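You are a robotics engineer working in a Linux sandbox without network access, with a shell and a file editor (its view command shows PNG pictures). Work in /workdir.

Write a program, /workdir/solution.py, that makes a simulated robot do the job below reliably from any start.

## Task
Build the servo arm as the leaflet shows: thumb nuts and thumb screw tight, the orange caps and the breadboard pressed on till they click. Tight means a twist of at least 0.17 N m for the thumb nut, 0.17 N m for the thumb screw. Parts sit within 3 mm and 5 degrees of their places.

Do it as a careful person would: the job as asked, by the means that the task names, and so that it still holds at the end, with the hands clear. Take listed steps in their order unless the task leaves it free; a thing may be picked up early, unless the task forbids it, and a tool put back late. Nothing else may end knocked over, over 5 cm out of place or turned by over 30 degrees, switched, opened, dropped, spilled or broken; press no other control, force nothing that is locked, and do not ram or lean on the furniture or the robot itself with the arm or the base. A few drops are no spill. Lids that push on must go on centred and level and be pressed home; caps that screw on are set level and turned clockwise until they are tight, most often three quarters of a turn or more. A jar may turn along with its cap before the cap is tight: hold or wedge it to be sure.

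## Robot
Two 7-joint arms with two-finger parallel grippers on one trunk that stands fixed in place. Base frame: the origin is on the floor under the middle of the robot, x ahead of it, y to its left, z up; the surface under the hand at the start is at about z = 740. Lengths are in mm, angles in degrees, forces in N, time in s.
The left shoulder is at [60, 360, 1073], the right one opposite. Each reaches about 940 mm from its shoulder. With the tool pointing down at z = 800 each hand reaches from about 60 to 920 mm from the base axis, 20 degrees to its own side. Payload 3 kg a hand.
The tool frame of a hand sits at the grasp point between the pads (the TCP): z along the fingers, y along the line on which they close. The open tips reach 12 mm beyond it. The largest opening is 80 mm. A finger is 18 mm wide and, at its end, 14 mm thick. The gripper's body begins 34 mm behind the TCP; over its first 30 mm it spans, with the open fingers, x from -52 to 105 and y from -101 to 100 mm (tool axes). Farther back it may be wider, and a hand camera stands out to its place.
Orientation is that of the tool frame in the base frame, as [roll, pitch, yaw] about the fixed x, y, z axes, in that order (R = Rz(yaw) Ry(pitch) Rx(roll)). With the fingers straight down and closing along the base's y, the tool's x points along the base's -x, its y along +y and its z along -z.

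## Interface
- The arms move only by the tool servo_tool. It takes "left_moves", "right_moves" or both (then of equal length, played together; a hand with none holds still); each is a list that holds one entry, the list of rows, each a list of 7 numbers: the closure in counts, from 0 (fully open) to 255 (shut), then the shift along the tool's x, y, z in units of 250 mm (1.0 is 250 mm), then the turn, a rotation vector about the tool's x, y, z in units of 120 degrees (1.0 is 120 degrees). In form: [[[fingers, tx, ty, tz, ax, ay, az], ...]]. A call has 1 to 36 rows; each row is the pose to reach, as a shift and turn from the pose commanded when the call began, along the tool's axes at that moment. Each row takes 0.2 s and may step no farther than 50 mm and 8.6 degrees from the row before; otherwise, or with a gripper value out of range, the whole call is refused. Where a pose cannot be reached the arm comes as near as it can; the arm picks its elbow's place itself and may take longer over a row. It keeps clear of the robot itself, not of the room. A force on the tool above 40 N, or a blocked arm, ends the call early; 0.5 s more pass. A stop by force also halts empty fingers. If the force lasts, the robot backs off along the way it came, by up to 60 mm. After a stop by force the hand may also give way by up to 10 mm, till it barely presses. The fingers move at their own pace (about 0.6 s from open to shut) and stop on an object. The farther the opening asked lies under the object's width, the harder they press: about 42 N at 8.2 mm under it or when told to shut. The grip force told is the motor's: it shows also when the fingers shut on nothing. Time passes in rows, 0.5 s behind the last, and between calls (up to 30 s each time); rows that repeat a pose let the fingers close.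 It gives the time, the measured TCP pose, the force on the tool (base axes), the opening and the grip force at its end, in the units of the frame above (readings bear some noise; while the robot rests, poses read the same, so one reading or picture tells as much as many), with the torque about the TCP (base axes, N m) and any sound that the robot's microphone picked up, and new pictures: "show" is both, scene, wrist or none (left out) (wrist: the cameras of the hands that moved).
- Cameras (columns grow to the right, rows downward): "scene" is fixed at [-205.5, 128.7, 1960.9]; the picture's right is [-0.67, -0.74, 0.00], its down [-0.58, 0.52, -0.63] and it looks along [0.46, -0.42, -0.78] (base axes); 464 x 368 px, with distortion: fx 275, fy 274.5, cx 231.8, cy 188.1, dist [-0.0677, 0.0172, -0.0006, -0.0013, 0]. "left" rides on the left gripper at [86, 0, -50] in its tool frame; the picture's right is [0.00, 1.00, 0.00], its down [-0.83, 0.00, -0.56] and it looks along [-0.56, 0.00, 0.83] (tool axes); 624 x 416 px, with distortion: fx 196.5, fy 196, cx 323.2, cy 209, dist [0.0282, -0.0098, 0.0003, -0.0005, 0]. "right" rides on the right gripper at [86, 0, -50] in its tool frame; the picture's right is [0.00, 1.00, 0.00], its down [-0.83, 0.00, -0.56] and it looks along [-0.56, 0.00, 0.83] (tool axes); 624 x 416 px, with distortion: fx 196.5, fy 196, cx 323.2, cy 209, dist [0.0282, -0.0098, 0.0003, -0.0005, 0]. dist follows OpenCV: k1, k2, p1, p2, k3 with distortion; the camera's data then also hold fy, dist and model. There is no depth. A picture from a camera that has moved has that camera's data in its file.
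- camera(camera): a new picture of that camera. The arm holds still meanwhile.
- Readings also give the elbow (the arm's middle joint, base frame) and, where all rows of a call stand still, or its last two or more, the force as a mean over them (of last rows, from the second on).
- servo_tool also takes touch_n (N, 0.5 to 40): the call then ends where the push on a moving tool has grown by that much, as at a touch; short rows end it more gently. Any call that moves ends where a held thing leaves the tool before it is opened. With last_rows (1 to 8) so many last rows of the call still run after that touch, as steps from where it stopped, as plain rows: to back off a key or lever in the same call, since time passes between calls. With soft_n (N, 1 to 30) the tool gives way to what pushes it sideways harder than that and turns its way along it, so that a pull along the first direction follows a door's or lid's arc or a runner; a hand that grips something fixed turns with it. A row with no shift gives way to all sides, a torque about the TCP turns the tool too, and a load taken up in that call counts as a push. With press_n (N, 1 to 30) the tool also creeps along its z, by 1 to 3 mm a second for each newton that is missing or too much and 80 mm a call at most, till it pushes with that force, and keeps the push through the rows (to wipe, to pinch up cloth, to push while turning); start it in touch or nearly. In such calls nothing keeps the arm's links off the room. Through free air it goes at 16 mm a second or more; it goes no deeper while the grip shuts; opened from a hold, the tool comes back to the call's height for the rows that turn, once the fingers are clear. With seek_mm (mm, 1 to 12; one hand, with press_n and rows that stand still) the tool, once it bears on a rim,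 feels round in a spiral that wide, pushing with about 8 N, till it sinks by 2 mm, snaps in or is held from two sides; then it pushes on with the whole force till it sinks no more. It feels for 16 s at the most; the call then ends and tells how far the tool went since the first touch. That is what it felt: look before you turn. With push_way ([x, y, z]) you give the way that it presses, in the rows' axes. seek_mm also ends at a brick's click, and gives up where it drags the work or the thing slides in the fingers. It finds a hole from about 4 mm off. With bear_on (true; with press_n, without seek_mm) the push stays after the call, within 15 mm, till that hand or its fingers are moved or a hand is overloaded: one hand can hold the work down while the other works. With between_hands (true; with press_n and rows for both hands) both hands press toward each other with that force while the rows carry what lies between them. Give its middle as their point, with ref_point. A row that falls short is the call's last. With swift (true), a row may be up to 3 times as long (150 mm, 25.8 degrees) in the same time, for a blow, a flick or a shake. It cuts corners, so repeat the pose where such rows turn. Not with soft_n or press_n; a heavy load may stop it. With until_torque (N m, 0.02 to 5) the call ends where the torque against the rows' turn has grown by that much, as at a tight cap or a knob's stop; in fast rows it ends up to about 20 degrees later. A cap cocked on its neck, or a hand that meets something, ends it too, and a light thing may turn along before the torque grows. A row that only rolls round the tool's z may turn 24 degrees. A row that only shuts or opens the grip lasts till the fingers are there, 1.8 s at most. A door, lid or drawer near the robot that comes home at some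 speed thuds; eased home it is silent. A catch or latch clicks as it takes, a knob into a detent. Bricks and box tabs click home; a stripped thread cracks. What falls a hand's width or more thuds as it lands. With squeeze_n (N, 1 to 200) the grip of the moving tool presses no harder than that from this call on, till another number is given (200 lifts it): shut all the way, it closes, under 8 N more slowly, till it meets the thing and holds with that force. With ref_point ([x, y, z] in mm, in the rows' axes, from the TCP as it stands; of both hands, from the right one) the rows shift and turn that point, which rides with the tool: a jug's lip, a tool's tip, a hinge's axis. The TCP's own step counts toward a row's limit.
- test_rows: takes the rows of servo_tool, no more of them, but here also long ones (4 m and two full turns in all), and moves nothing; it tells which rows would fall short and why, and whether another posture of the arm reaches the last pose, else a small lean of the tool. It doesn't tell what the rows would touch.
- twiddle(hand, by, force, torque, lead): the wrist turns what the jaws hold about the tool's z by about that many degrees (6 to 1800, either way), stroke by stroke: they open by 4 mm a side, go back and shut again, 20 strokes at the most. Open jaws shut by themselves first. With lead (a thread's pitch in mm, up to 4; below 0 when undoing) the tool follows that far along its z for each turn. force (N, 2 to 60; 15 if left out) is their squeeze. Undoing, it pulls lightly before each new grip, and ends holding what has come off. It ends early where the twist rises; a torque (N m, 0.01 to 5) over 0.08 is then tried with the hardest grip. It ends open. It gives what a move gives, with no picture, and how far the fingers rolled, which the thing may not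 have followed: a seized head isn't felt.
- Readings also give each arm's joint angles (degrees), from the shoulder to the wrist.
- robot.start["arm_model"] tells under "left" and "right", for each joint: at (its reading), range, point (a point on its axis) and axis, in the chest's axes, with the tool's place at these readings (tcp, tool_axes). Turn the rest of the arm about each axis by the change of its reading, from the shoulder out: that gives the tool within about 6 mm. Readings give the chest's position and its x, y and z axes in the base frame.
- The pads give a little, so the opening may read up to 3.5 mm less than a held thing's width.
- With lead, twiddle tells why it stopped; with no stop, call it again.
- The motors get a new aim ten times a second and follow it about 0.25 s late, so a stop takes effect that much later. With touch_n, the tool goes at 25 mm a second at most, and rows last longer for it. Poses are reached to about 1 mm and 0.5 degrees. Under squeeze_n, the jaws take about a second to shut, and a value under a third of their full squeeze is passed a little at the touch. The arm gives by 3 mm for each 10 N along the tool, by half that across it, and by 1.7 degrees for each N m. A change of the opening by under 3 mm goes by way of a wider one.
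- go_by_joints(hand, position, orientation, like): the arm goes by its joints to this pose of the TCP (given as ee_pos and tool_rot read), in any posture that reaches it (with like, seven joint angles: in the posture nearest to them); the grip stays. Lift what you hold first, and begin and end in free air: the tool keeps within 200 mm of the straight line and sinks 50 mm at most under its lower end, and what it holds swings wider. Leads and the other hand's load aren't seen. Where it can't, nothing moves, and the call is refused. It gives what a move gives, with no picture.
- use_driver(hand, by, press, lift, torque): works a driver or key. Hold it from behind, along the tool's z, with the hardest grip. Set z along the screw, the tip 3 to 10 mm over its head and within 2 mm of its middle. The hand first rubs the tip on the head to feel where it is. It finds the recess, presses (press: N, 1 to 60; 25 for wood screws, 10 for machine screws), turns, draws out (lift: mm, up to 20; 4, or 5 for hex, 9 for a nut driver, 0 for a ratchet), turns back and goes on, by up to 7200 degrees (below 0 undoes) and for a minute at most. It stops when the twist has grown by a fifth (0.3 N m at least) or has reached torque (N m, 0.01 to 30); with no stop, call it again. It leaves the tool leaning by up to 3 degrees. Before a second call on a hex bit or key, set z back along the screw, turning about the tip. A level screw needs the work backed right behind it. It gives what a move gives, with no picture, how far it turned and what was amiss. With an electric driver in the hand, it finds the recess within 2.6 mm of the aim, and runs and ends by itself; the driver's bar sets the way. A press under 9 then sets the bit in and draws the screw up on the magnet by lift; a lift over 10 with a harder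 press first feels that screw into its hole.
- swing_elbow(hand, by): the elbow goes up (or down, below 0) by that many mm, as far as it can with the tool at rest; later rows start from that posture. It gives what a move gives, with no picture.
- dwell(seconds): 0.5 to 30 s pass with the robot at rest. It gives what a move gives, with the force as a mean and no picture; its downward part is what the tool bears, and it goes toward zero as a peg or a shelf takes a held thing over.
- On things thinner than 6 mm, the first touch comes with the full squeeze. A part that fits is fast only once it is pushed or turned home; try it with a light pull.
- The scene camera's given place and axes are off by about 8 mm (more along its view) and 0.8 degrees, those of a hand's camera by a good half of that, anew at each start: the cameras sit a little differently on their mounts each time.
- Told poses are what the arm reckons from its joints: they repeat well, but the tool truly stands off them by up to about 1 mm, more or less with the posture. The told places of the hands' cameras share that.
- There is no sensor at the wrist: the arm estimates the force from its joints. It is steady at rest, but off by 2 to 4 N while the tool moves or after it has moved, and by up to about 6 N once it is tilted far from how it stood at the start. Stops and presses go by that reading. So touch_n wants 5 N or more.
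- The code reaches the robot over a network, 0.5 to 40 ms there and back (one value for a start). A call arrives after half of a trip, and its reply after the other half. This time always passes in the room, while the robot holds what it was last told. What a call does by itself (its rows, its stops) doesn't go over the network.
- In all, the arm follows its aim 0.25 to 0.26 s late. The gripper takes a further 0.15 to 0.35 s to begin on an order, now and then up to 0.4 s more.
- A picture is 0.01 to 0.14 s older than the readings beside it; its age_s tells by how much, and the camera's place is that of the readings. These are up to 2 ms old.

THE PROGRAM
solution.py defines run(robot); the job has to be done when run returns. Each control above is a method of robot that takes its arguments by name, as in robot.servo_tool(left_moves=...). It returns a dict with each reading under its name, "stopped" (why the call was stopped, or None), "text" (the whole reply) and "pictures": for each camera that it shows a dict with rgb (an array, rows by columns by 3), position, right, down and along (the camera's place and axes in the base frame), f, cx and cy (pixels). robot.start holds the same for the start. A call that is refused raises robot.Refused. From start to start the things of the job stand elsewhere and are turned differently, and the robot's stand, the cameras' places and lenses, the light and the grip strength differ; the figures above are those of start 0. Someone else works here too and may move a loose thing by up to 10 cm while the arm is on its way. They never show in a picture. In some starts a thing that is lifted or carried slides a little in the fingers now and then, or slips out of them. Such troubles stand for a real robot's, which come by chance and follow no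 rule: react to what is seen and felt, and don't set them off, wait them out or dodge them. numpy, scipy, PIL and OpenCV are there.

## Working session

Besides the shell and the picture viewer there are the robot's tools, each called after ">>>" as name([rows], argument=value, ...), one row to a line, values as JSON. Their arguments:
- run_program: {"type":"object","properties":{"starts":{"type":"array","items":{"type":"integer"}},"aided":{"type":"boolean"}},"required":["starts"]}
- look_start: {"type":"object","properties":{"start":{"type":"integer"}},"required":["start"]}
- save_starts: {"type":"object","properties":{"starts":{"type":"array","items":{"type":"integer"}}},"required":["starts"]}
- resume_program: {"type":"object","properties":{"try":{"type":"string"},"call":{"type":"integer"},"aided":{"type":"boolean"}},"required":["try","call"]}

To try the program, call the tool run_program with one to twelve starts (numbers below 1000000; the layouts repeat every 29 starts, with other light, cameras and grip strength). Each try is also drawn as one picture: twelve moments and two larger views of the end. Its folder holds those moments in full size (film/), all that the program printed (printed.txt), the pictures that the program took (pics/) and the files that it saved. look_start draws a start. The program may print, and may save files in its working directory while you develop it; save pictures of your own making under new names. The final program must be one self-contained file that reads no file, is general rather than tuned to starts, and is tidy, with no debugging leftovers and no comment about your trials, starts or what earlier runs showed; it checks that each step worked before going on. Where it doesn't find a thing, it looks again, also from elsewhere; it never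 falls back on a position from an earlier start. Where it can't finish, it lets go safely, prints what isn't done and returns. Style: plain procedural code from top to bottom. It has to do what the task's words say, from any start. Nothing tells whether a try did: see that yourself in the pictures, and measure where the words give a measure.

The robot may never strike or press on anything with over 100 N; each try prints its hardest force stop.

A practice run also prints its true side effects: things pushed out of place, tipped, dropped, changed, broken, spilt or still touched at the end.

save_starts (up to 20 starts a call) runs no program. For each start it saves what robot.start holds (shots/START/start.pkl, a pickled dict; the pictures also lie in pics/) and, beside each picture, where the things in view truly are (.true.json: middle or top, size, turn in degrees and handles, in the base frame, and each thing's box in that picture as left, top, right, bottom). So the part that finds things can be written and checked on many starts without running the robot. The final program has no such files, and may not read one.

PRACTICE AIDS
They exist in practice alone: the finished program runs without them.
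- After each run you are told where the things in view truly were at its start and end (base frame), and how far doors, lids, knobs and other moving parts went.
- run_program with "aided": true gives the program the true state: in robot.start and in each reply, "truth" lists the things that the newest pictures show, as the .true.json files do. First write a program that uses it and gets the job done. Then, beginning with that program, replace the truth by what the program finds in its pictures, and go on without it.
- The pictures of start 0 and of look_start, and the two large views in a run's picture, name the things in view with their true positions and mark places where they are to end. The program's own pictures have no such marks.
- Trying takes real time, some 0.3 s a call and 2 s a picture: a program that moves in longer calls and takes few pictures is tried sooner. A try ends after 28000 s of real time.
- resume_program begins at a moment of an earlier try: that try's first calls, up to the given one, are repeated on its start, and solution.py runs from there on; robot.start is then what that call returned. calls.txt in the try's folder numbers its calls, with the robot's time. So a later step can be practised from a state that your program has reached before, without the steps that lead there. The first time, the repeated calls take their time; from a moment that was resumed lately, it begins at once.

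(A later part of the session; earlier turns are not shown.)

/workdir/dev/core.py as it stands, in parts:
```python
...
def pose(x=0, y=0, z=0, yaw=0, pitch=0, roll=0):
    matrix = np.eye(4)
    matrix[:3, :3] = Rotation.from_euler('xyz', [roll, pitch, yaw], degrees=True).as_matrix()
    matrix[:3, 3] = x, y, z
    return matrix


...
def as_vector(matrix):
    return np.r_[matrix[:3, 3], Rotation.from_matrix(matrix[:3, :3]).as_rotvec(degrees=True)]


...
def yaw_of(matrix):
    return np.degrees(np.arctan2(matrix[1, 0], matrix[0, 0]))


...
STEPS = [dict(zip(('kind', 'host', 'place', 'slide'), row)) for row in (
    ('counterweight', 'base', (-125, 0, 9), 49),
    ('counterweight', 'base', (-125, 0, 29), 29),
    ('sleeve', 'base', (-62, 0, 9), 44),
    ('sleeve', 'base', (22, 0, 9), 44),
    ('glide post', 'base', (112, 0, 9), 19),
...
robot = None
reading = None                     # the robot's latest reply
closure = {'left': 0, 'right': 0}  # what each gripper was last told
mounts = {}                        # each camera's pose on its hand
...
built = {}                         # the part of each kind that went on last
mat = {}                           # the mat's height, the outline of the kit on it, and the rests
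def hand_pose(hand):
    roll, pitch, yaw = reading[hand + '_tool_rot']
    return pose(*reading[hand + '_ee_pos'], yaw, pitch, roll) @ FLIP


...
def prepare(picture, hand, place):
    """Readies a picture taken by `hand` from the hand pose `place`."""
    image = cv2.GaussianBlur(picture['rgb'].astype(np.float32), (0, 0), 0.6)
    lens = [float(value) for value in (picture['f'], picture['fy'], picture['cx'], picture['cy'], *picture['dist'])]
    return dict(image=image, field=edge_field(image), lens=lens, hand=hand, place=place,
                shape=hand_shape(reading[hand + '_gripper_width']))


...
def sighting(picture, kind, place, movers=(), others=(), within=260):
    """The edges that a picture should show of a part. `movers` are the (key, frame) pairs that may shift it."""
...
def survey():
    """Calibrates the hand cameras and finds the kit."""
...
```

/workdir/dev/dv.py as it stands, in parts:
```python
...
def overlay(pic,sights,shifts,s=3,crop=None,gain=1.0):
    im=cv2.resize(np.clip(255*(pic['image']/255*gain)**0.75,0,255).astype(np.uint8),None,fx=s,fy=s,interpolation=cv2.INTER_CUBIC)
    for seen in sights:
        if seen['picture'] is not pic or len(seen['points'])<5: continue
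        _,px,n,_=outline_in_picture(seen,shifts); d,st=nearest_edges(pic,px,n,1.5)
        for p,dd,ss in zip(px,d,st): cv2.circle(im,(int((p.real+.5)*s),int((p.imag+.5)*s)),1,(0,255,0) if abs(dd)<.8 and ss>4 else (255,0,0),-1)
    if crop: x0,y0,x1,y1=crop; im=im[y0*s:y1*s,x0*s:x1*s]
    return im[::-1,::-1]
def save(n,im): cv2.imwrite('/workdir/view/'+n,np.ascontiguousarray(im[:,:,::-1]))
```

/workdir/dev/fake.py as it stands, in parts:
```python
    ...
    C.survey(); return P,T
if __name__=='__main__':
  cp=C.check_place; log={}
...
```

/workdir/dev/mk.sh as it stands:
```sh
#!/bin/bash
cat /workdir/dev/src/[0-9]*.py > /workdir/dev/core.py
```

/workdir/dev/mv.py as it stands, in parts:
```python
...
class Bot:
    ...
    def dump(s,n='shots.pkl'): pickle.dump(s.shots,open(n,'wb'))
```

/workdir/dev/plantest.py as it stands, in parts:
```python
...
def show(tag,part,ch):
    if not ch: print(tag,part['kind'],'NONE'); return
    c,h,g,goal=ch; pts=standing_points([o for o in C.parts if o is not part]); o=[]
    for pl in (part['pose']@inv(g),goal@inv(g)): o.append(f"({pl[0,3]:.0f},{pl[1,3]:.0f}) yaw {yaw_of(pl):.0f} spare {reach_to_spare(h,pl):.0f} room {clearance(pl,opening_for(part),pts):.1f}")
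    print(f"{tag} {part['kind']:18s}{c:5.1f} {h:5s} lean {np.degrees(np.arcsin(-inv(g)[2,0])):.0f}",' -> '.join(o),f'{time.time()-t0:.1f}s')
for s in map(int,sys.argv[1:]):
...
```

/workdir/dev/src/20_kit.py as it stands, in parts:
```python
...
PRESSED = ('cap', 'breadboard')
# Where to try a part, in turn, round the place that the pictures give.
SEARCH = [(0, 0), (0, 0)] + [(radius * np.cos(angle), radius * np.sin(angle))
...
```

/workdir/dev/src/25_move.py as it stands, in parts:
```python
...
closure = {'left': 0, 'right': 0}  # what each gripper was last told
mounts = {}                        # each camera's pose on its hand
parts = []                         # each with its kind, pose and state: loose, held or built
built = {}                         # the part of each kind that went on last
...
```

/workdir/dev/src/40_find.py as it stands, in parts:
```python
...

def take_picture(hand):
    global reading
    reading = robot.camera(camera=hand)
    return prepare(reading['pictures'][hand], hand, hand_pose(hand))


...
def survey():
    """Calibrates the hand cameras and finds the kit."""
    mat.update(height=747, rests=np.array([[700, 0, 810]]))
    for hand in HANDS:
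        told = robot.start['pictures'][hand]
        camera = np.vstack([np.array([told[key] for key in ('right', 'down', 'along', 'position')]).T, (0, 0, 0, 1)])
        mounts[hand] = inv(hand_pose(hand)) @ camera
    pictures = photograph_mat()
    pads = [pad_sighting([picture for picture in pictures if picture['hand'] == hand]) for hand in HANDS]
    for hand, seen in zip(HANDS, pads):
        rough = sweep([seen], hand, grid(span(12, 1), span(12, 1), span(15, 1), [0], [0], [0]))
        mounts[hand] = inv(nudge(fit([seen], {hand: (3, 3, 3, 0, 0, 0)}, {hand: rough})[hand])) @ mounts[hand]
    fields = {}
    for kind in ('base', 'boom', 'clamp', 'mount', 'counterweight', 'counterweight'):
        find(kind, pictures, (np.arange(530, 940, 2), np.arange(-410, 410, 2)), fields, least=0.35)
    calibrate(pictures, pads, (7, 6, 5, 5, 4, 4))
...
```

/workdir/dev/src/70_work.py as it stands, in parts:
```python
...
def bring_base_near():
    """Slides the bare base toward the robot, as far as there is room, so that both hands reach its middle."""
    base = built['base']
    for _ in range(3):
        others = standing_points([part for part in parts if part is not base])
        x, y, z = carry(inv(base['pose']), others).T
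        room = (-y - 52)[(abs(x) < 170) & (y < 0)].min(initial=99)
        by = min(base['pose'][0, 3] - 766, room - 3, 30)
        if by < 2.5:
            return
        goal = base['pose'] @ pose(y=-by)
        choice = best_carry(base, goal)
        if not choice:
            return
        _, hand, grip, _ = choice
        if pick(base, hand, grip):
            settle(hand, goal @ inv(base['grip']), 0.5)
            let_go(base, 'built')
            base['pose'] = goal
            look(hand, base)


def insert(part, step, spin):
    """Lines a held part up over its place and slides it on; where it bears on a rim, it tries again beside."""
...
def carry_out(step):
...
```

```bash
cd /workdir/dev/src; python - <<'E'
s=open('70_work.py').read()
s=s.replace("""        goal = base['pose'] @ pose(y=-by)
""","""        goal = base['pose'] @ pose(np.clip(base['pose'][1, 3] + 20, -12, 12), -by)
""")
open('70_work.py','w').write(s)
E
cd /workdir; dev/mk.sh; mkdir -p dev/ckpt; cat > dev/hs.py <<'E'
"""dev harness: logging, overlays, checkpoints"""
import sys,os,time,glob; sys.path.insert(0,'/workdir/dev')
from dv import *
LOG=None; NCALL=[0]; NLOOK=[0]; TRUTH={}; VERB=[1]
def log(*a):
    print(*a,file=LOG,flush=True)
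def f1(v): return '['+' '.join(f'{x:.1f}' for x in v)+']'
def f2(v): return '['+' '.join(f'{x:.2f}' for x in v)+']'
class Wrap:
    def __init__(s,r): s.r=r; s.start=r.start; s.Refused=r.Refused
    def __getattr__(s,n):
        f=getattr(s.r,n)
        def g(**k):
            NCALL[0]+=1; r=f(**k)
            for t in r.get('truth') or []: TRUTH.setdefault(t['name'],[]).append(t)
            extra=[l for l in r['text'].split('\n') if not l.startswith(('time','left_','right_','chest','truth'))]
            if extra and n!='camera' or r['stopped']: log('    !',NCALL[0],n,r['stopped'],' | '.join(extra)[:400])
            return r
        return g
_servo=C.servo
def servo(hand,places,**o):
    t0=time.time(); ok=_servo(hand,places,**o); r=C.reading; e=hand_pose(hand)[:3,3]-places[-1][:3,3]; a=as_vector(inv(places[-1])@hand_pose(hand))[3:]
    log(f"  {NCALL[0]} {sys._getframe(2).f_code.co_name[:9]:9s} {hand[0]} n{len(places)} {f1(places[-1][:3,3])} y{yaw_of(places[-1]):.0f} e{f1(e)} {norm(a):.1f} F{f1(r[hand+'_ft_force'])} Tz{r[hand+'_torque'][2]:.2f} w{r[hand+'_gripper_width']}/{r[hand+'_finger_force']} t{r['time']:.0f} {time.time()-t0:.1f}s",o or '')
    return ok
C.servo=servo
_look=C.look
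def look(hand,*sub,**k):
    b=C.built['base']; old={id(p):(p['grip'].copy() if p['state']=='held' else p['pose'].copy()) for p in C.parts}; mh=C.mat['height']
    pre=pickle.dumps((C.parts,C.built,C.mat,C.mounts,[[id(q) for q in C.parts].index(id(p)) for p in sub])); t0=time.time()
    pic=_look(hand,*sub,**k); NLOOK[0]+=1; o=[]
    for p in C.parts:
        if p.get('seen') is None: continue
        if p['state']=='held': o.append(f"HELD {p['kind']} {p['seen']:.2f} d{f1(as_vector(p['grip'])[:3]-as_vector(old[id(p)])[:3])} r{f1(as_vector(p['grip']@inv(old[id(p)]))[3:])}")
        elif any(p is q for q in sub): o.append(f"SUB {p['kind']} {p['seen']:.2f} d{f1(as_vector(inv(old[id(p)])@p['pose'])[[0,1,5]])}")
        elif p['state']=='built': o.append(f"{p['kind'][:5]}:{p['seen']*100:.0f}")
        elif p['seen']<.4: o.append(f"?{p['kind'][:5]}:{p['seen']*100:.0f}")
    log(f"  LOOK {NCALL[0]} dz{C.mat['height']-mh:.2f} mat{C.mat['height']:.1f}",'; '.join(o),f'{time.time()-t0:.1f}s')
    os.makedirs('ov',exist_ok=True); pickle.dump((pre,C.reading['pictures'][hand],{k:v for k,v in C.reading.items() if k!='pictures'},hand,C.parts),open(f'ov/{NCALL[0]}.pkl','wb'))
    return pic
C.look=look
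def key(r): return f"{r['time']:.0f}_{r['left_ee_pos'][0]:.0f}_{r['right_ee_pos'][0]:.0f}"
def ckpt(tag,**extra):
    d=os.path.basename(os.getcwd())
    pickle.dump((tag,NCALL[0],C.parts,C.built,C.mat,C.mounts,C.closure,extra),open(f'/workdir/dev/ckpt/{d}_{NCALL[0]}.pkl','wb'))
    log(f'=== {tag} call {NCALL[0]} t {C.reading["time"]:.0f} real {time.time()-T0[0]:.0f}')
T0=[0]
def begin(robot,resume=None):
    global LOG
    LOG=open('log.txt','w'); C.robot=Wrap(robot); C.reading=robot.start; T0[0]=time.time()
    if resume:
        tag,NCALL[0],p,b,m,mo,cl,extra=pickle.load(open(f'/workdir/dev/ckpt/{resume[0]}_{resume[1]}.pkl','rb'))
        C.parts[:]=p; C.built.update(b); C.mat.update(m); C.mounts.update(mo); C.closure.update(cl); return extra
def rel():
    b=C.built['base']['pose']; log('  REL base',f1(b[:3,3]),f'{yaw_of(b):.1f}','; '.join(f"{p['kind'][:6]} {f1(as_vector(inv(b)@p['pose'])[[0,1,2,5]])}" for p in C.parts if p['state']=='built' and p['kind']!='base'))
E
cat > dev/ov.py <<'E'
import sys,glob; sys.path.insert(0,'/workdir/dev')
from dv import *
def one(run,n,s=3,box=(190,130,450,330),dots=True):
    pre,pic,rd,hand,parts=pickle.load(open(f'/workdir/runs/{run}/ov/{n}.pkl','rb')); C.reading=rd; C.mounts=pickle.loads(pre)[3]
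    p=prepare(pic,hand,hand_pose(hand)); S=[sighting(p,q['kind'],q['pose'],[],[o for o in parts if o is not q],230) for q in parts] if dots else []
    im=overlay(p,S,{},s,box,1.15).copy(); cv2.putText(im,str(n),(5,20),0,.7,(255,255,0),2); return im
if __name__=='__main__':
    run=sys.argv[1]; a=sys.argv[2:]; dots='-n' not in a; wide='-w' in a; zoom='-z' in a; a=[x for x in a if x[0]!='-']
    kw=dict(s=2,box=(120,60,520,340)) if wide else dict(s=5,box=(245,185,400,315)) if zoom else {}
    I=[one(run,n,dots=dots,**kw) for n in a]; I+=[I[0]*0]*(len(I)%2)
    save('m.png',np.vstack([np.hstack(I[k:k+2]) for k in range(0,len(I),2)]))
E
cat > solution.py <<'E'
import sys
sys.path.insert(0,'/workdir/dev')
from hs import *
def run(robot):
    begin(robot)
    C.survey(); ckpt('survey',k=-1)
    C.bring_base_near(); ckpt('base',k=0); rel()
    for k in range(0,8):
        C.carry_out(STEPS[k]); ckpt(STEPS[k]['kind'],k=k+1); rel()
E
```

```text
(no output)
```

>>> run_program(starts=[0], aided=true)

```text
start 0: the program crashed; ended at 5 s after 4 calls; force stops 0; side effects: none; picture: runs/011_start0/film.png
truly, at the start (base frame, mm): fibreboard arm base middle [790.0, -25.0, 778.0], turned -90.0 degrees; counterweight middle [762.0, 201.0, 759.0], turned -90.0 degrees; spacer sleeve middle [620.0, 197.0, 761.0], turned -90.0 degrees; counterweight middle [848.0, 205.0, 759.0], turned -90.0 degrees; spacer sleeve middle [688.0, 250.0, 761.0], turned -90.0 degrees; black servo mount middle [690.0, 60.0, 759.0], turned -90.0 degrees; pan servo middle [689.0, 175.0, 771.0], turned -98.0 degrees; silver servo clamp middle [690.0, -80.0, 761.0], turned -90.0 degrees; glide post middle [765.0, 267.0, 775.0], turned -90.0 degrees; servo horn middle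 [620.0, -183.0, 757.0], turned -70.0 degrees; arm boom middle [620.0, -44.0, 772.0], turned -90.0 degrees; claw servo middle [687.0, -185.0, 764.0], turned -80.0 degrees; left claw finger middle [828.0, -270.0, 756.0], turned -90.0 degrees; right claw finger middle [767.0, -270.0, 756.0], turned -90.0 degrees; claw cover middle [695.0, -303.0, 759.0], turned -90.0 degrees; thumb nut middle [618.0, 90.0, 756.0], turned -90.0 degrees
truly, at the end (base frame, mm): fibreboard arm base middle [790.0, -25.0, 778.0], turned -90.0 degrees; counterweight middle [762.0, 201.0, 759.0], turned -90.0 degrees; spacer sleeve middle [620.0, 197.0, 761.0], turned -90.0 degrees; counterweight middle [848.0, 205.0, 759.0], turned -90.0 degrees; spacer sleeve middle [688.0, 250.0, 761.0], turned -90.0 degrees; black servo mount middle [690.0, 60.0, 759.0], turned -90.0 degrees; pan servo middle [689.0, 175.0, 771.0], turned -98.0 degrees; silver servo clamp middle [690.0, -80.0, 761.0], turned -90.0 degrees; glide post middle [765.0, 267.0, 775.0], turned -90.0 degrees; servo horn middle [620.0, -183.0, 757.0], turned -70.0 degrees; arm boom middle [620.0, -44.0, 772.0], turned -90.0 degrees; claw servo middle [687.0, -185.0, 764.0], turned -80.0 degrees; left claw finger middle [828.0, -270.0, 756.0], turned -90.0 degrees; right claw finger middle [767.0, -270.0, 756.0], turned -90.0 degrees; claw cover middle [695.0, -303.0, 759.0], turned -90.0 degrees; thumb nut middle [618.0, 90.0, 756.0], turned -90.0 degrees
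Traceback (most recent call last):
  File "solution.py", line 6, in run
    C.survey(); ckpt('survey',k=-1)
    ~~~~~~~~^^
  File "/workdir/dev/core.py", line 699, in survey
    pictures = photograph_mat()
  File "/workdir/dev/core.py", line 688, in photograph_mat
    pictures.append(take_picture(hand))
                    ~~~~~~~~~~~~^^^^^^
  File "/workdir/dev/core.py", line 548, in take_picture
    return prepare(reading['pictures'][hand], hand, hand_pose(hand))
                                                    ~~~~~~~~~^^^^^^
  File "/workdir/dev/core.py", line 283, in hand_pose
    roll, pitch, yaw = reading[hand + '_tool_rot']
                       ~~~~~~~^^^^^^^^^^^^^^^^^^^^
KeyError: 'left_tool_rot'
```

```bash
cd /workdir; d=$(ls -d runs/* | tail -1); echo $d; sed -n '/=== survey/,$p' $d/log.txt | head -120 | cut -c1-220
```

```text
runs/011_start0
```

```bash
cd /workdir/dev/src; python - <<'E'
s=open('40_find.py').read()
s=s.replace("""def take_picture(hand):
    global reading
    reading = robot.camera(camera=hand)
    return prepare(reading['pictures'][hand], hand, hand_pose(hand))
""","""def told_camera(picture):
    return np.vstack([np.array([picture[key] for key in ('right', 'down', 'along', 'position')]).T, (0, 0, 0, 1)])


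def take_picture(hand):
    picture = robot.camera(camera=hand)['pictures'][hand]
    return prepare(picture, hand, told_camera(picture) @ inv(told_mounts[hand]))
""")
s=s.replace("""        told = robot.start['pictures'][hand]
        camera = np.vstack([np.array([told[key] for key in ('right', 'down', 'along', 'position')]).T, (0, 0, 0, 1)])
        mounts[hand] = inv(hand_pose(hand)) @ camera
""","""        mounts[hand] = told_mounts[hand] = inv(hand_pose(hand)) @ told_camera(robot.start['pictures'][hand])
""")
open('40_find.py','w').write(s)
s=open('25_move.py').read()
s=s.replace("""mounts = {}                        # each camera's pose on its hand
""","""told_mounts = {}                   # each camera's pose on its hand, as the robot tells it
mounts = {}                        # the same, as calibrated
""")
open('25_move.py','w').write(s)
s=open('../hs.py').read()
s=s.replace("NCALL[0]+=1; r=f(**k)","NCALL[0]+=1; r=f(**k); LAST[0]=r").replace("LOG=None;","LAST=[0]; LOG=None;")
s=s.replace("C.reading['pictures'][hand],{k:v for k,v in C.reading.items() if k!='pictures'},hand,C.parts)","LAST[0]['pictures'][hand],{k:v for k,v in C.reading.items() if k!='pictures'},hand,C.parts,pic['place'])")
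s=s.replace("C.mounts,C.closure,extra)","(C.mounts,C.told_mounts),C.closure,extra)").replace("C.mounts.update(mo);","C.mounts.update(mo[0]); C.told_mounts.update(mo[1]);")
open('../hs.py','w').write(s)
s=open('../ov.py').read()
s=s.replace("hand,parts=","hand,parts,place=").replace("hand_pose(hand)","place")
open('../ov.py','w').write(s)
E
../mk.sh
```

```text
(no output)
```

>>> run_program(starts=[0], aided=true)

```text
start 0: the program crashed; ended at 284 s after 212 calls; force stops 0; side effects: ak sleeve0 is still touched; picture: runs/012_start0/film.png
truly, at the start (base frame, mm): fibreboard arm base middle [790.0, -25.0, 778.0], turned -90.0 degrees; counterweight middle [762.0, 201.0, 759.0], turned -90.0 degrees; spacer sleeve middle [620.0, 197.0, 761.0], turned -90.0 degrees; counterweight middle [848.0, 205.0, 759.0], turned -90.0 degrees; spacer sleeve middle [688.0, 250.0, 761.0], turned -90.0 degrees; black servo mount middle [690.0, 60.0, 759.0], turned -90.0 degrees; pan servo middle [689.0, 175.0, 771.0], turned -98.0 degrees; silver servo clamp middle [690.0, -80.0, 761.0], turned -90.0 degrees; glide post middle [765.0, 267.0, 775.0], turned -90.0 degrees; servo horn middle [620.0, -183.0, 757.0], turned -70.0 degrees; arm boom middle [620.0, -44.0, 772.0], turned -90.0 degrees; claw servo middle [687.0, -185.0, 764.0], turned -80.0 degrees; left claw finger middle [828.0, -270.0, 756.0], turned -90.0 degrees; right claw finger middle [767.0, -270.0, 756.0], turned -90.0 degrees; claw cover middle [695.0, -303.0, 759.0], turned -90.0 degrees; thumb nut middle [618.0, 90.0, 756.0], turned -90.0 degrees
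truly, at the end (base frame, mm): fibreboard arm base middle [771.0, -20.0, 778.0], turned -91.0 degrees; counterweight middle [772.0, 105.0, 768.0], turned -90.0 degrees; spacer sleeve middle [771.0, 46.0, 815.0], turned -109.0 degrees; counterweight middle [773.0, 105.0, 788.0], turned -105.0 degrees; black servo mount middle [690.0, 60.0, 759.0], turned -90.0 degrees; pan servo middle [689.0, 175.0, 771.0], turned -98.0 degrees; silver servo clamp middle [690.0, -80.0, 761.0], turned -90.0 degrees; servo horn middle [620.0, -183.0, 757.0], turned -70.0 degrees; arm boom middle [620.0, -44.0, 772.0], turned -90.0 degrees; claw servo middle [687.0, -185.0, 764.0], turned -80.0 degrees; left claw finger middle [828.0, -270.0, 756.0], turned -90.0 degrees; right claw finger middle [767.0, -270.0, 756.0], turned -90.0 degrees; claw cover middle [695.0, -303.0, 759.0], turned -90.0 degrees; thumb nut middle [618.0, 90.0, 756.0], turned -90.0 degrees; thumb nut middle [622.0, 146.0, 756.0], turned -90.0 degrees; thumb screw middle [620.0, -245.0, 766.0], turned -90.0 degrees
Traceback (most recent call last):
  File "solution.py", line 9, in run
    C.carry_out(STEPS[k]); ckpt(STEPS[k]['kind'],k=k+1); rel()
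    ~~~~~~~~~~~^^^^^^^^^^
  File "/workdir/dev/core.py", line 1022, in carry_out
    raise Trouble('cannot seat the ' + part['kind'])
core.Trouble: cannot seat the sleeve
```

```bash
cd /workdir; d=$(ls -d runs/* | tail -1); echo $d; sed -n '/=== survey/,$p' $d/log.txt | head -70 | cut -c1-200
```

```text
runs/012_start0
=== survey call 28 t 33 real 72
    ! 29 servo_tool None right joints allow a turn about the tool's z of: [170.0, -190.0]
  29 move      r n4 [790.2 -46.9 837.2] y60 e[0.0 -0.4 0.2] 0.5 F[-0.3 0.3 -0.4] Tz0.12 w80.1/0.1 t65 18.3s 
  LOOK 30 dz-0.22 mat748.6 SUB base 0.90 d[0.1 -1.3 -0.0] 1.3s
    ! 31 servo_tool None right joints allow a turn about the tool's z of: [170.0, -180.0]
  31 move      r n5 [788.9 -47.1 814.3] y60 e[0.1 0.1 0.4] 0.2 F[-0.3 -0.7 -0.3] Tz0.08 w13.9/0.0 t66 1.1s 
    ! 32 servo_tool None right joints allow a turn about the tool's z of: [170.0, -180.0]
  32 move      r n6 [788.9 -47.1 789.3] y60 e[0.4 0.2 -0.3] 0.3 F[0.5 0.2 0.7] Tz-0.03 w13.9/0.1 t68 1.5s {'touch_n': 10}
    ! 33 servo_tool None right joints allow a turn about the tool's z of: [170.0, -180.0]
  33 move      r n3 [788.9 -47.1 786.3] y60 e[0.0 0.2 0.2] 0.3 F[-1.2 -0.5 -0.3] Tz-0.01 w13.9/0.0 t69 1.0s 
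    ! 34 servo_tool None right joints allow a turn about the tool's z of: [170.0, -180.0]
  34 pick      r n4 [788.9 -46.9 786.5] y60 e[0.0 -0.1 0.2] 0.5 F[0.6 -0.4 0.1] Tz-0.07 w5.5/42.3 t71 2.2s 
    ! 35 servo_tool None right joints allow a turn about the tool's z of: [170.0, -190.0]
  35 move      r n5 [769.2 -42.0 786.9] y60 e[0.0 -0.2 -0.2] 0.2 F[-1.6 -1.2 0.8] Tz-0.02 w5.5/42.1 t72 3.7s 
    ! 36 servo_tool None right joints allow a turn about the tool's z of: [170.0, -190.0]
  36 let_go    r n3 [769.2 -42.2 786.7] y60 e[0.0 0.0 -0.1] 0.0 F[-0.5 -1.1 -0.4] Tz0.06 w14.3/0.2 t74 1.5s 
    ! 37 servo_tool None right joints allow a turn about the tool's z of: [170.0, -190.0]
  37 move      r n6 [769.2 -42.2 826.6] y60 e[-0.4 0.2 -0.6] 0.1 F[-0.3 -1.0 -1.0] Tz-0.07 w14.3/0.0 t76 1.6s 
  LOOK 38 dz0.50 mat749.1 SUB base 0.92 d[-0.5 0.3 -0.3] 1.1s
=== base call 38 t 76 real 106
  REL base [769.3 -19.5 749.3] -90.3 
    ! 39 servo_tool None right joints allow a turn about the tool's z of: [160.0, -190.0]
  39 move      r n6 [768.8 -42.0 939.1] y60 e[0.0 0.2 -0.2] 0.1 F[-1.5 -0.2 -1.0] Tz-0.04 w14.3/0.2 t78 1.1s 
    ! 40 servo_tool None right joints allow a turn about the tool's z of: [120.0, -200.0]
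  40 move      r n10 [560.0 -430.0 939.1] y-0 e[-0.1 -0.3 0.9] 0.2 F[-1.0 0.1 0.0] Tz-0.10 w14.3/0.1 t80 2.2s 
    ! 41 servo_tool None left joints allow a turn about the tool's z of: [180.0, -180.0]
  41 move      l n8 [762.3 200.9 899.1] y-60 e[-0.5 1.7 -0.8] 0.2 F[0.3 -0.9 -1.5] Tz-0.13 w80.1/0.1 t83 2.0s 
    ! 42 servo_tool None left joints allow a turn about the tool's z of: [180.0, -180.0]
  42 move      l n4 [762.3 200.9 820.1] y-60 e[0.1 -0.4 0.1] 0.2 F[-1.4 -0.5 -1.3] Tz-0.04 w80.1/0.1 t85 1.3s 
  LOOK 43 dz-0.03 mat749.0 base:80; SUB counterweight 0.88 d[1.1 -0.1 -0.0] 0.9s
    ! 44 servo_tool None left joints allow a turn about the tool's z of: [190.0, -180.0]
  44 move      l n5 [763.4 200.8 798.0] y-60 e[0.2 1.0 -1.0] 0.3 F[-0.5 -0.4 -0.9] Tz0.07 w64.0/0.1 t87 2.0s 
    ! 45 servo_tool None left joints allow a turn about the tool's z of: [190.0, -180.0]
  45 move      l n5 [763.4 200.8 773.0] y-60 e[-0.5 -0.4 0.1] 0.2 F[-0.4 0.1 0.1] Tz0.00 w64.0/0.1 t88 1.1s {'touch_n': 10}
    ! 46 servo_tool None left joints allow a turn about the tool's z of: [190.0, -180.0]
  46 move      l n3 [763.4 200.8 770.0] y-60 e[0.2 0.1 0.2] 0.5 F[-0.5 -0.3 -0.5] Tz-0.09 w64.0/0.0 t90 1.2s 
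    ! 47 servo_tool None left joints allow a turn about the tool's z of: [180.0, -180.0]
  47 move      l n3 [763.4 200.8 770.0] y-60 e[-0.1 -0.2 -0.0] 0.3 F[-0.3 0.1 -1.4] Tz-0.05 w64.0/0.1 t91 0.8s 
    ! 48 servo_tool None left joints allow a turn about the tool's z of: [180.0, -180.0]
  48 pick      l n4 [763.3 200.6 770.0] y-60 e[0.1 -0.1 0.0] 0.0 F[-0.2 -1.6 -0.5] Tz-0.02 w55.9/42.1 t92 2.5s 
    ! 49 servo_tool None left joints allow a turn about the tool's z of: [180.0, -180.0]
  49 move      l n5 [763.4 200.5 858.2] y-60 e[-0.7 0.9 -0.8] 0.2 F[-1.0 0.5 -5.1] Tz-0.10 w55.9/41.8 t94 2.0s 
    ! 50 servo_tool None left joints allow a turn about the tool's z of: [190.0, -170.0]
  50 move      l n4 [772.1 105.1 858.2] y-61 e[-0.0 0.1 -0.1] 0.2 F[0.4 -0.1 -4.5] Tz-0.05 w55.9/41.6 t95 2.4s 
  LOOK 51 dz-0.25 mat748.8 SUB base 0.76 d[0.4 1.1 0.3]; HELD counterweight 0.71 d[-0.2 -0.1 0.1] r[-0.0 -0.0 -0.0] 1.2s
    ! 52 servo_tool None left joints allow a turn about the tool's z of: [190.0, -170.0]
  52 move      l n5 [772.7 104.6 835.9] y-60 e[0.2 -0.9 1.0] 0.1 F[-1.5 1.6 -4.2] Tz0.05 w55.9/41.9 t97 1.5s 
  LOOK 53 dz-0.01 mat748.8 SUB base 0.75 d[0.0 -0.3 0.1]; HELD counterweight 0.63 d[-0.1 -0.0 0.1] r[-0.0 0.0 -0.0] 1.1s
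    ! 54 servo_tool None left joints allow a turn about the tool's z of: [190.0, -170.0]
  54 move      l n3 [772.4 104.4 830.3] y-60 e[-0.4 0.2 -0.0] 0.1 F[-0.2 0.4 -3.5] Tz0.03 w55.9/41.6 t98 1.7s 
    ! 55 servo_tool None left joints allow a turn about the tool's z of: [190.0, -170.0]
  55 move      l n3 [772.4 104.4 830.3] y-60 e[-0.4 0.2 -0.0] 0.1 F[-0.9 0.2 -4.0] Tz0.03 w55.9/41.5 t100 1.4s 
    ! 56 servo_tool None left joints allow a turn about the tool's z of: [190.0, -170.0]
  56 move      l n3 [772.4 104.4 830.3] y-60 e[0.3 -0.7 -0.2] 0.1 F[-0.7 0.2 -4.1] Tz0.00 w55.9/42.2 t101 1.4s 
    ! 57 servo_tool None left joints allow a turn about the tool's z of: [190.0, -170.0]
  57 move      l n3 [772.4 104.4 830.3] y-60 e[0.1 0.9 -0.3] 0.3 F[-0.8 -0.2 -4.5] Tz0.03 w55.9/41.7 t102 1.1s 
    ! 58 servo_tool None left joints allow a turn about the tool's z of: [190.0, -170.0]
  58 move      l n3 [772.4 104.4 830.3] y-60 e[-0.3 -0.5 0.1] 0.2 F[-0.3 -1.0 -4.1] Tz-0.06 w55.9/41.9 t103 1.0s 
    ! 59 servo_tool None left joints allow a turn about the tool's z of: [190.0, -170.0]
  59 move      l n7 [772.4 104.4 824.8] y-60 e[0.0 0.6 0.1] 0.6 F[-1.3 -0.8 -3.7] Tz0.01 w55.9/41.8 t105 2.0s 
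    ! 60 servo_tool None left joints allow a turn about the tool's z of: [190.0, -170.0]
  60 move      l n18 [772.4 104.4 777.8] y-60 e[0.0 -0.4 1.1] 0.2 F[0.1 0.4 -1.2] Tz0.09 w55.9/42.4 t109 5.2s {'touch_n': 10}
    ! 61 servo_tool None left joints allow a turn about the tool's z of: [190.0, -170.0]
  61 let_go    l n3 [772.4 104.0 778.9] y-60 e[0.0 0.2 -0.9] 0.0 F[-0.1 0.3 -0.3] Tz0.00 w63.8/0.1 t110 1.1s 
    ! 62 servo_tool None left joints allow a turn about the tool's z of: [190.0, -170.0]
  62 move      l n6 [772.4 104.2 818.0] y-60 e[0.1 -0.5 -0.9] 0.0 F[-0.9 0.3 0.6] Tz-0.04 w63.8/0.0 t112 2.0s 
  LOOK 63 dz-0.09 mat748.7 SUB base 0.81 d[-0.3 0.8 -0.3]; count:86 1.2s
=== counterweight call 63 t 112 real 147
  REL base [772.0 -19.8 748.9] -90.7 counte [-124.9 -0.0 9.0 -0.0]
    ! 64 servo_tool None left joints allow a turn about the tool's z of: [190.0, -170.0]
```

```bash
cd /workdir; ls dev dev/src runs; wc -l dev/src/*; cat solution.py; cat dev/hs.py
```

```text
dev:
__pycache__
ba.py
cal.py
ckpt
core.py
dv.py
fake.py
g6.py
geo.py
gfit.pkl
gfit.py
gmodels.py
hs.py
mk.sh
mv.py
ov.py
plantest.py
src
v6.py

dev/src:
10_head.py
20_kit.py
25_move.py
30_see.py
40_find.py
50_look.py
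60_plan.py
70_work.py

runs:
002_start1
004_start0
005_start0
006_start0
007_start0
008_start0
009_start0
009_start12
009_start17
009_start22
009_start24
009_start27
009_start3
009_start7
010_start0
011_start0
012_start0
   65 dev/src/10_head.py
  199 dev/src/20_kit.py
  108 dev/src/25_move.py
  170 dev/src/30_see.py
  194 dev/src/40_find.py
   60 dev/src/50_look.py
  108 dev/src/60_plan.py
  125 dev/src/70_work.py
 1029 total
import sys
sys.path.insert(0,'/workdir/dev')
from hs import *
def run(robot):
    begin(robot)
    C.survey(); ckpt('survey',k=-1)
    C.bring_base_near(); ckpt('base',k=0); rel()
    for k in range(0,8):
        C.carry_out(STEPS[k]); ckpt(STEPS[k]['kind'],k=k+1); rel()
"""dev harness: logging, overlays, checkpoints"""
import sys,os,time,glob; sys.path.insert(0,'/workdir/dev')
from dv import *
LAST=[0]; LOG=None; NCALL=[0]; NLOOK=[0]; TRUTH={}; VERB=[1]
def log(*a):
    print(*a,file=LOG,flush=True)
def f1(v): return '['+' '.join(f'{x:.1f}' for x in v)+']'
def f2(v): return '['+' '.join(f'{x:.2f}' for x in v)+']'
class Wrap:
    def __init__(s,r): s.r=r; s.start=r.start; s.Refused=r.Refused
    def __getattr__(s,n):
        f=getattr(s.r,n)
        def g(**k):
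            NCALL[0]+=1; r=f(**k); LAST[0]=r
            for t in r.get('truth') or []: TRUTH.setdefault(t['name'],[]).append(t)
            extra=[l for l in r['text'].split('\n') if not l.startswith(('time','left_','right_','chest','truth'))]
            if extra and n!='camera' or r['stopped']: log('    !',NCALL[0],n,r['stopped'],' | '.join(extra)[:400])
            return r
        return g
_servo=C.servo
def servo(hand,places,**o):
    t0=time.time(); ok=_servo(hand,places,**o); r=C.reading; e=hand_pose(hand)[:3,3]-places[-1][:3,3]; a=as_vector(inv(places[-1])@hand_pose(hand))[3:]
    log(f"  {NCALL[0]} {sys._getframe(2).f_code.co_name[:9]:9s} {hand[0]} n{len(places)} {f1(places[-1][:3,3])} y{yaw_of(places[-1]):.0f} e{f1(e)} {norm(a):.1f} F{f1(r[hand+'_ft_force'])} Tz{r[hand+'_torque'][2]:.2f} w{r[hand+'_gripper_width']}/{r[hand+'_finger_force']} t{r['time']:.0f} {time.time()-t0:.1f}s",o or '')
    return ok
C.servo=servo
_look=C.look
def look(hand,*sub,**k):
    b=C.built['base']; old={id(p):(p['grip'].copy() if p['state']=='held' else p['pose'].copy()) for p in C.parts}; mh=C.mat['height']
    pre=pickle.dumps((C.parts,C.built,C.mat,C.mounts,[[id(q) for q in C.parts].index(id(p)) for p in sub])); t0=time.time()
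    pic=_look(hand,*sub,**k); NLOOK[0]+=1; o=[]
    for p in C.parts:
        if p.get('seen') is None: continue
        if p['state']=='held': o.append(f"HELD {p['kind']} {p['seen']:.2f} d{f1(as_vector(p['grip'])[:3]-as_vector(old[id(p)])[:3])} r{f1(as_vector(p['grip']@inv(old[id(p)]))[3:])}")
        elif any(p is q for q in sub): o.append(f"SUB {p['kind']} {p['seen']:.2f} d{f1(as_vector(inv(old[id(p)])@p['pose'])[[0,1,5]])}")
        elif p['state']=='built': o.append(f"{p['kind'][:5]}:{p['seen']*100:.0f}")
        elif p['seen']<.4: o.append(f"?{p['kind'][:5]}:{p['seen']*100:.0f}")
    log(f"  LOOK {NCALL[0]} dz{C.mat['height']-mh:.2f} mat{C.mat['height']:.1f}",'; '.join(o),f'{time.time()-t0:.1f}s')
    os.makedirs('ov',exist_ok=True); pickle.dump((pre,LAST[0]['pictures'][hand],{k:v for k,v in C.reading.items() if k!='pictures'},hand,C.parts,pic['place']),open(f'ov/{NCALL[0]}.pkl','wb'))
    return pic
C.look=look
def key(r): return f"{r['time']:.0f}_{r['left_ee_pos'][0]:.0f}_{r['right_ee_pos'][0]:.0f}"
def ckpt(tag,**extra):
    d=os.path.basename(os.getcwd())
    pickle.dump((tag,NCALL[0],C.parts,C.built,C.mat,(C.mounts,C.told_mounts),C.closure,extra),open(f'/workdir/dev/ckpt/{d}_{NCALL[0]}.pkl','wb'))
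    log(f'=== {tag} call {NCALL[0]} t {C.reading["time"]:.0f} real {time.time()-T0[0]:.0f}')
T0=[0]
def begin(robot,resume=None):
    global LOG
    LOG=open('log.txt','w'); C.robot=Wrap(robot); C.reading=robot.start; T0[0]=time.time()
    if resume:
        tag,NCALL[0],p,b,m,mo,cl,extra=pickle.load(open(f'/workdir/dev/ckpt/{resume[0]}_{resume[1]}.pkl','rb'))
        C.parts[:]=p; C.built.update(b); C.mat.update(m); C.mounts.update(mo[0]); C.told_mounts.update(mo[1]); C.closure.update(cl); return extra
def rel():
    b=C.built['base']['pose']; log('  REL base',f1(b[:3,3]),f'{yaw_of(b):.1f}','; '.join(f"{p['kind'][:6]} {f1(as_vector(inv(b)@p['pose'])[[0,1,2,5]])}" for p in C.parts if p['state']=='built' and p['kind']!='base'))
```

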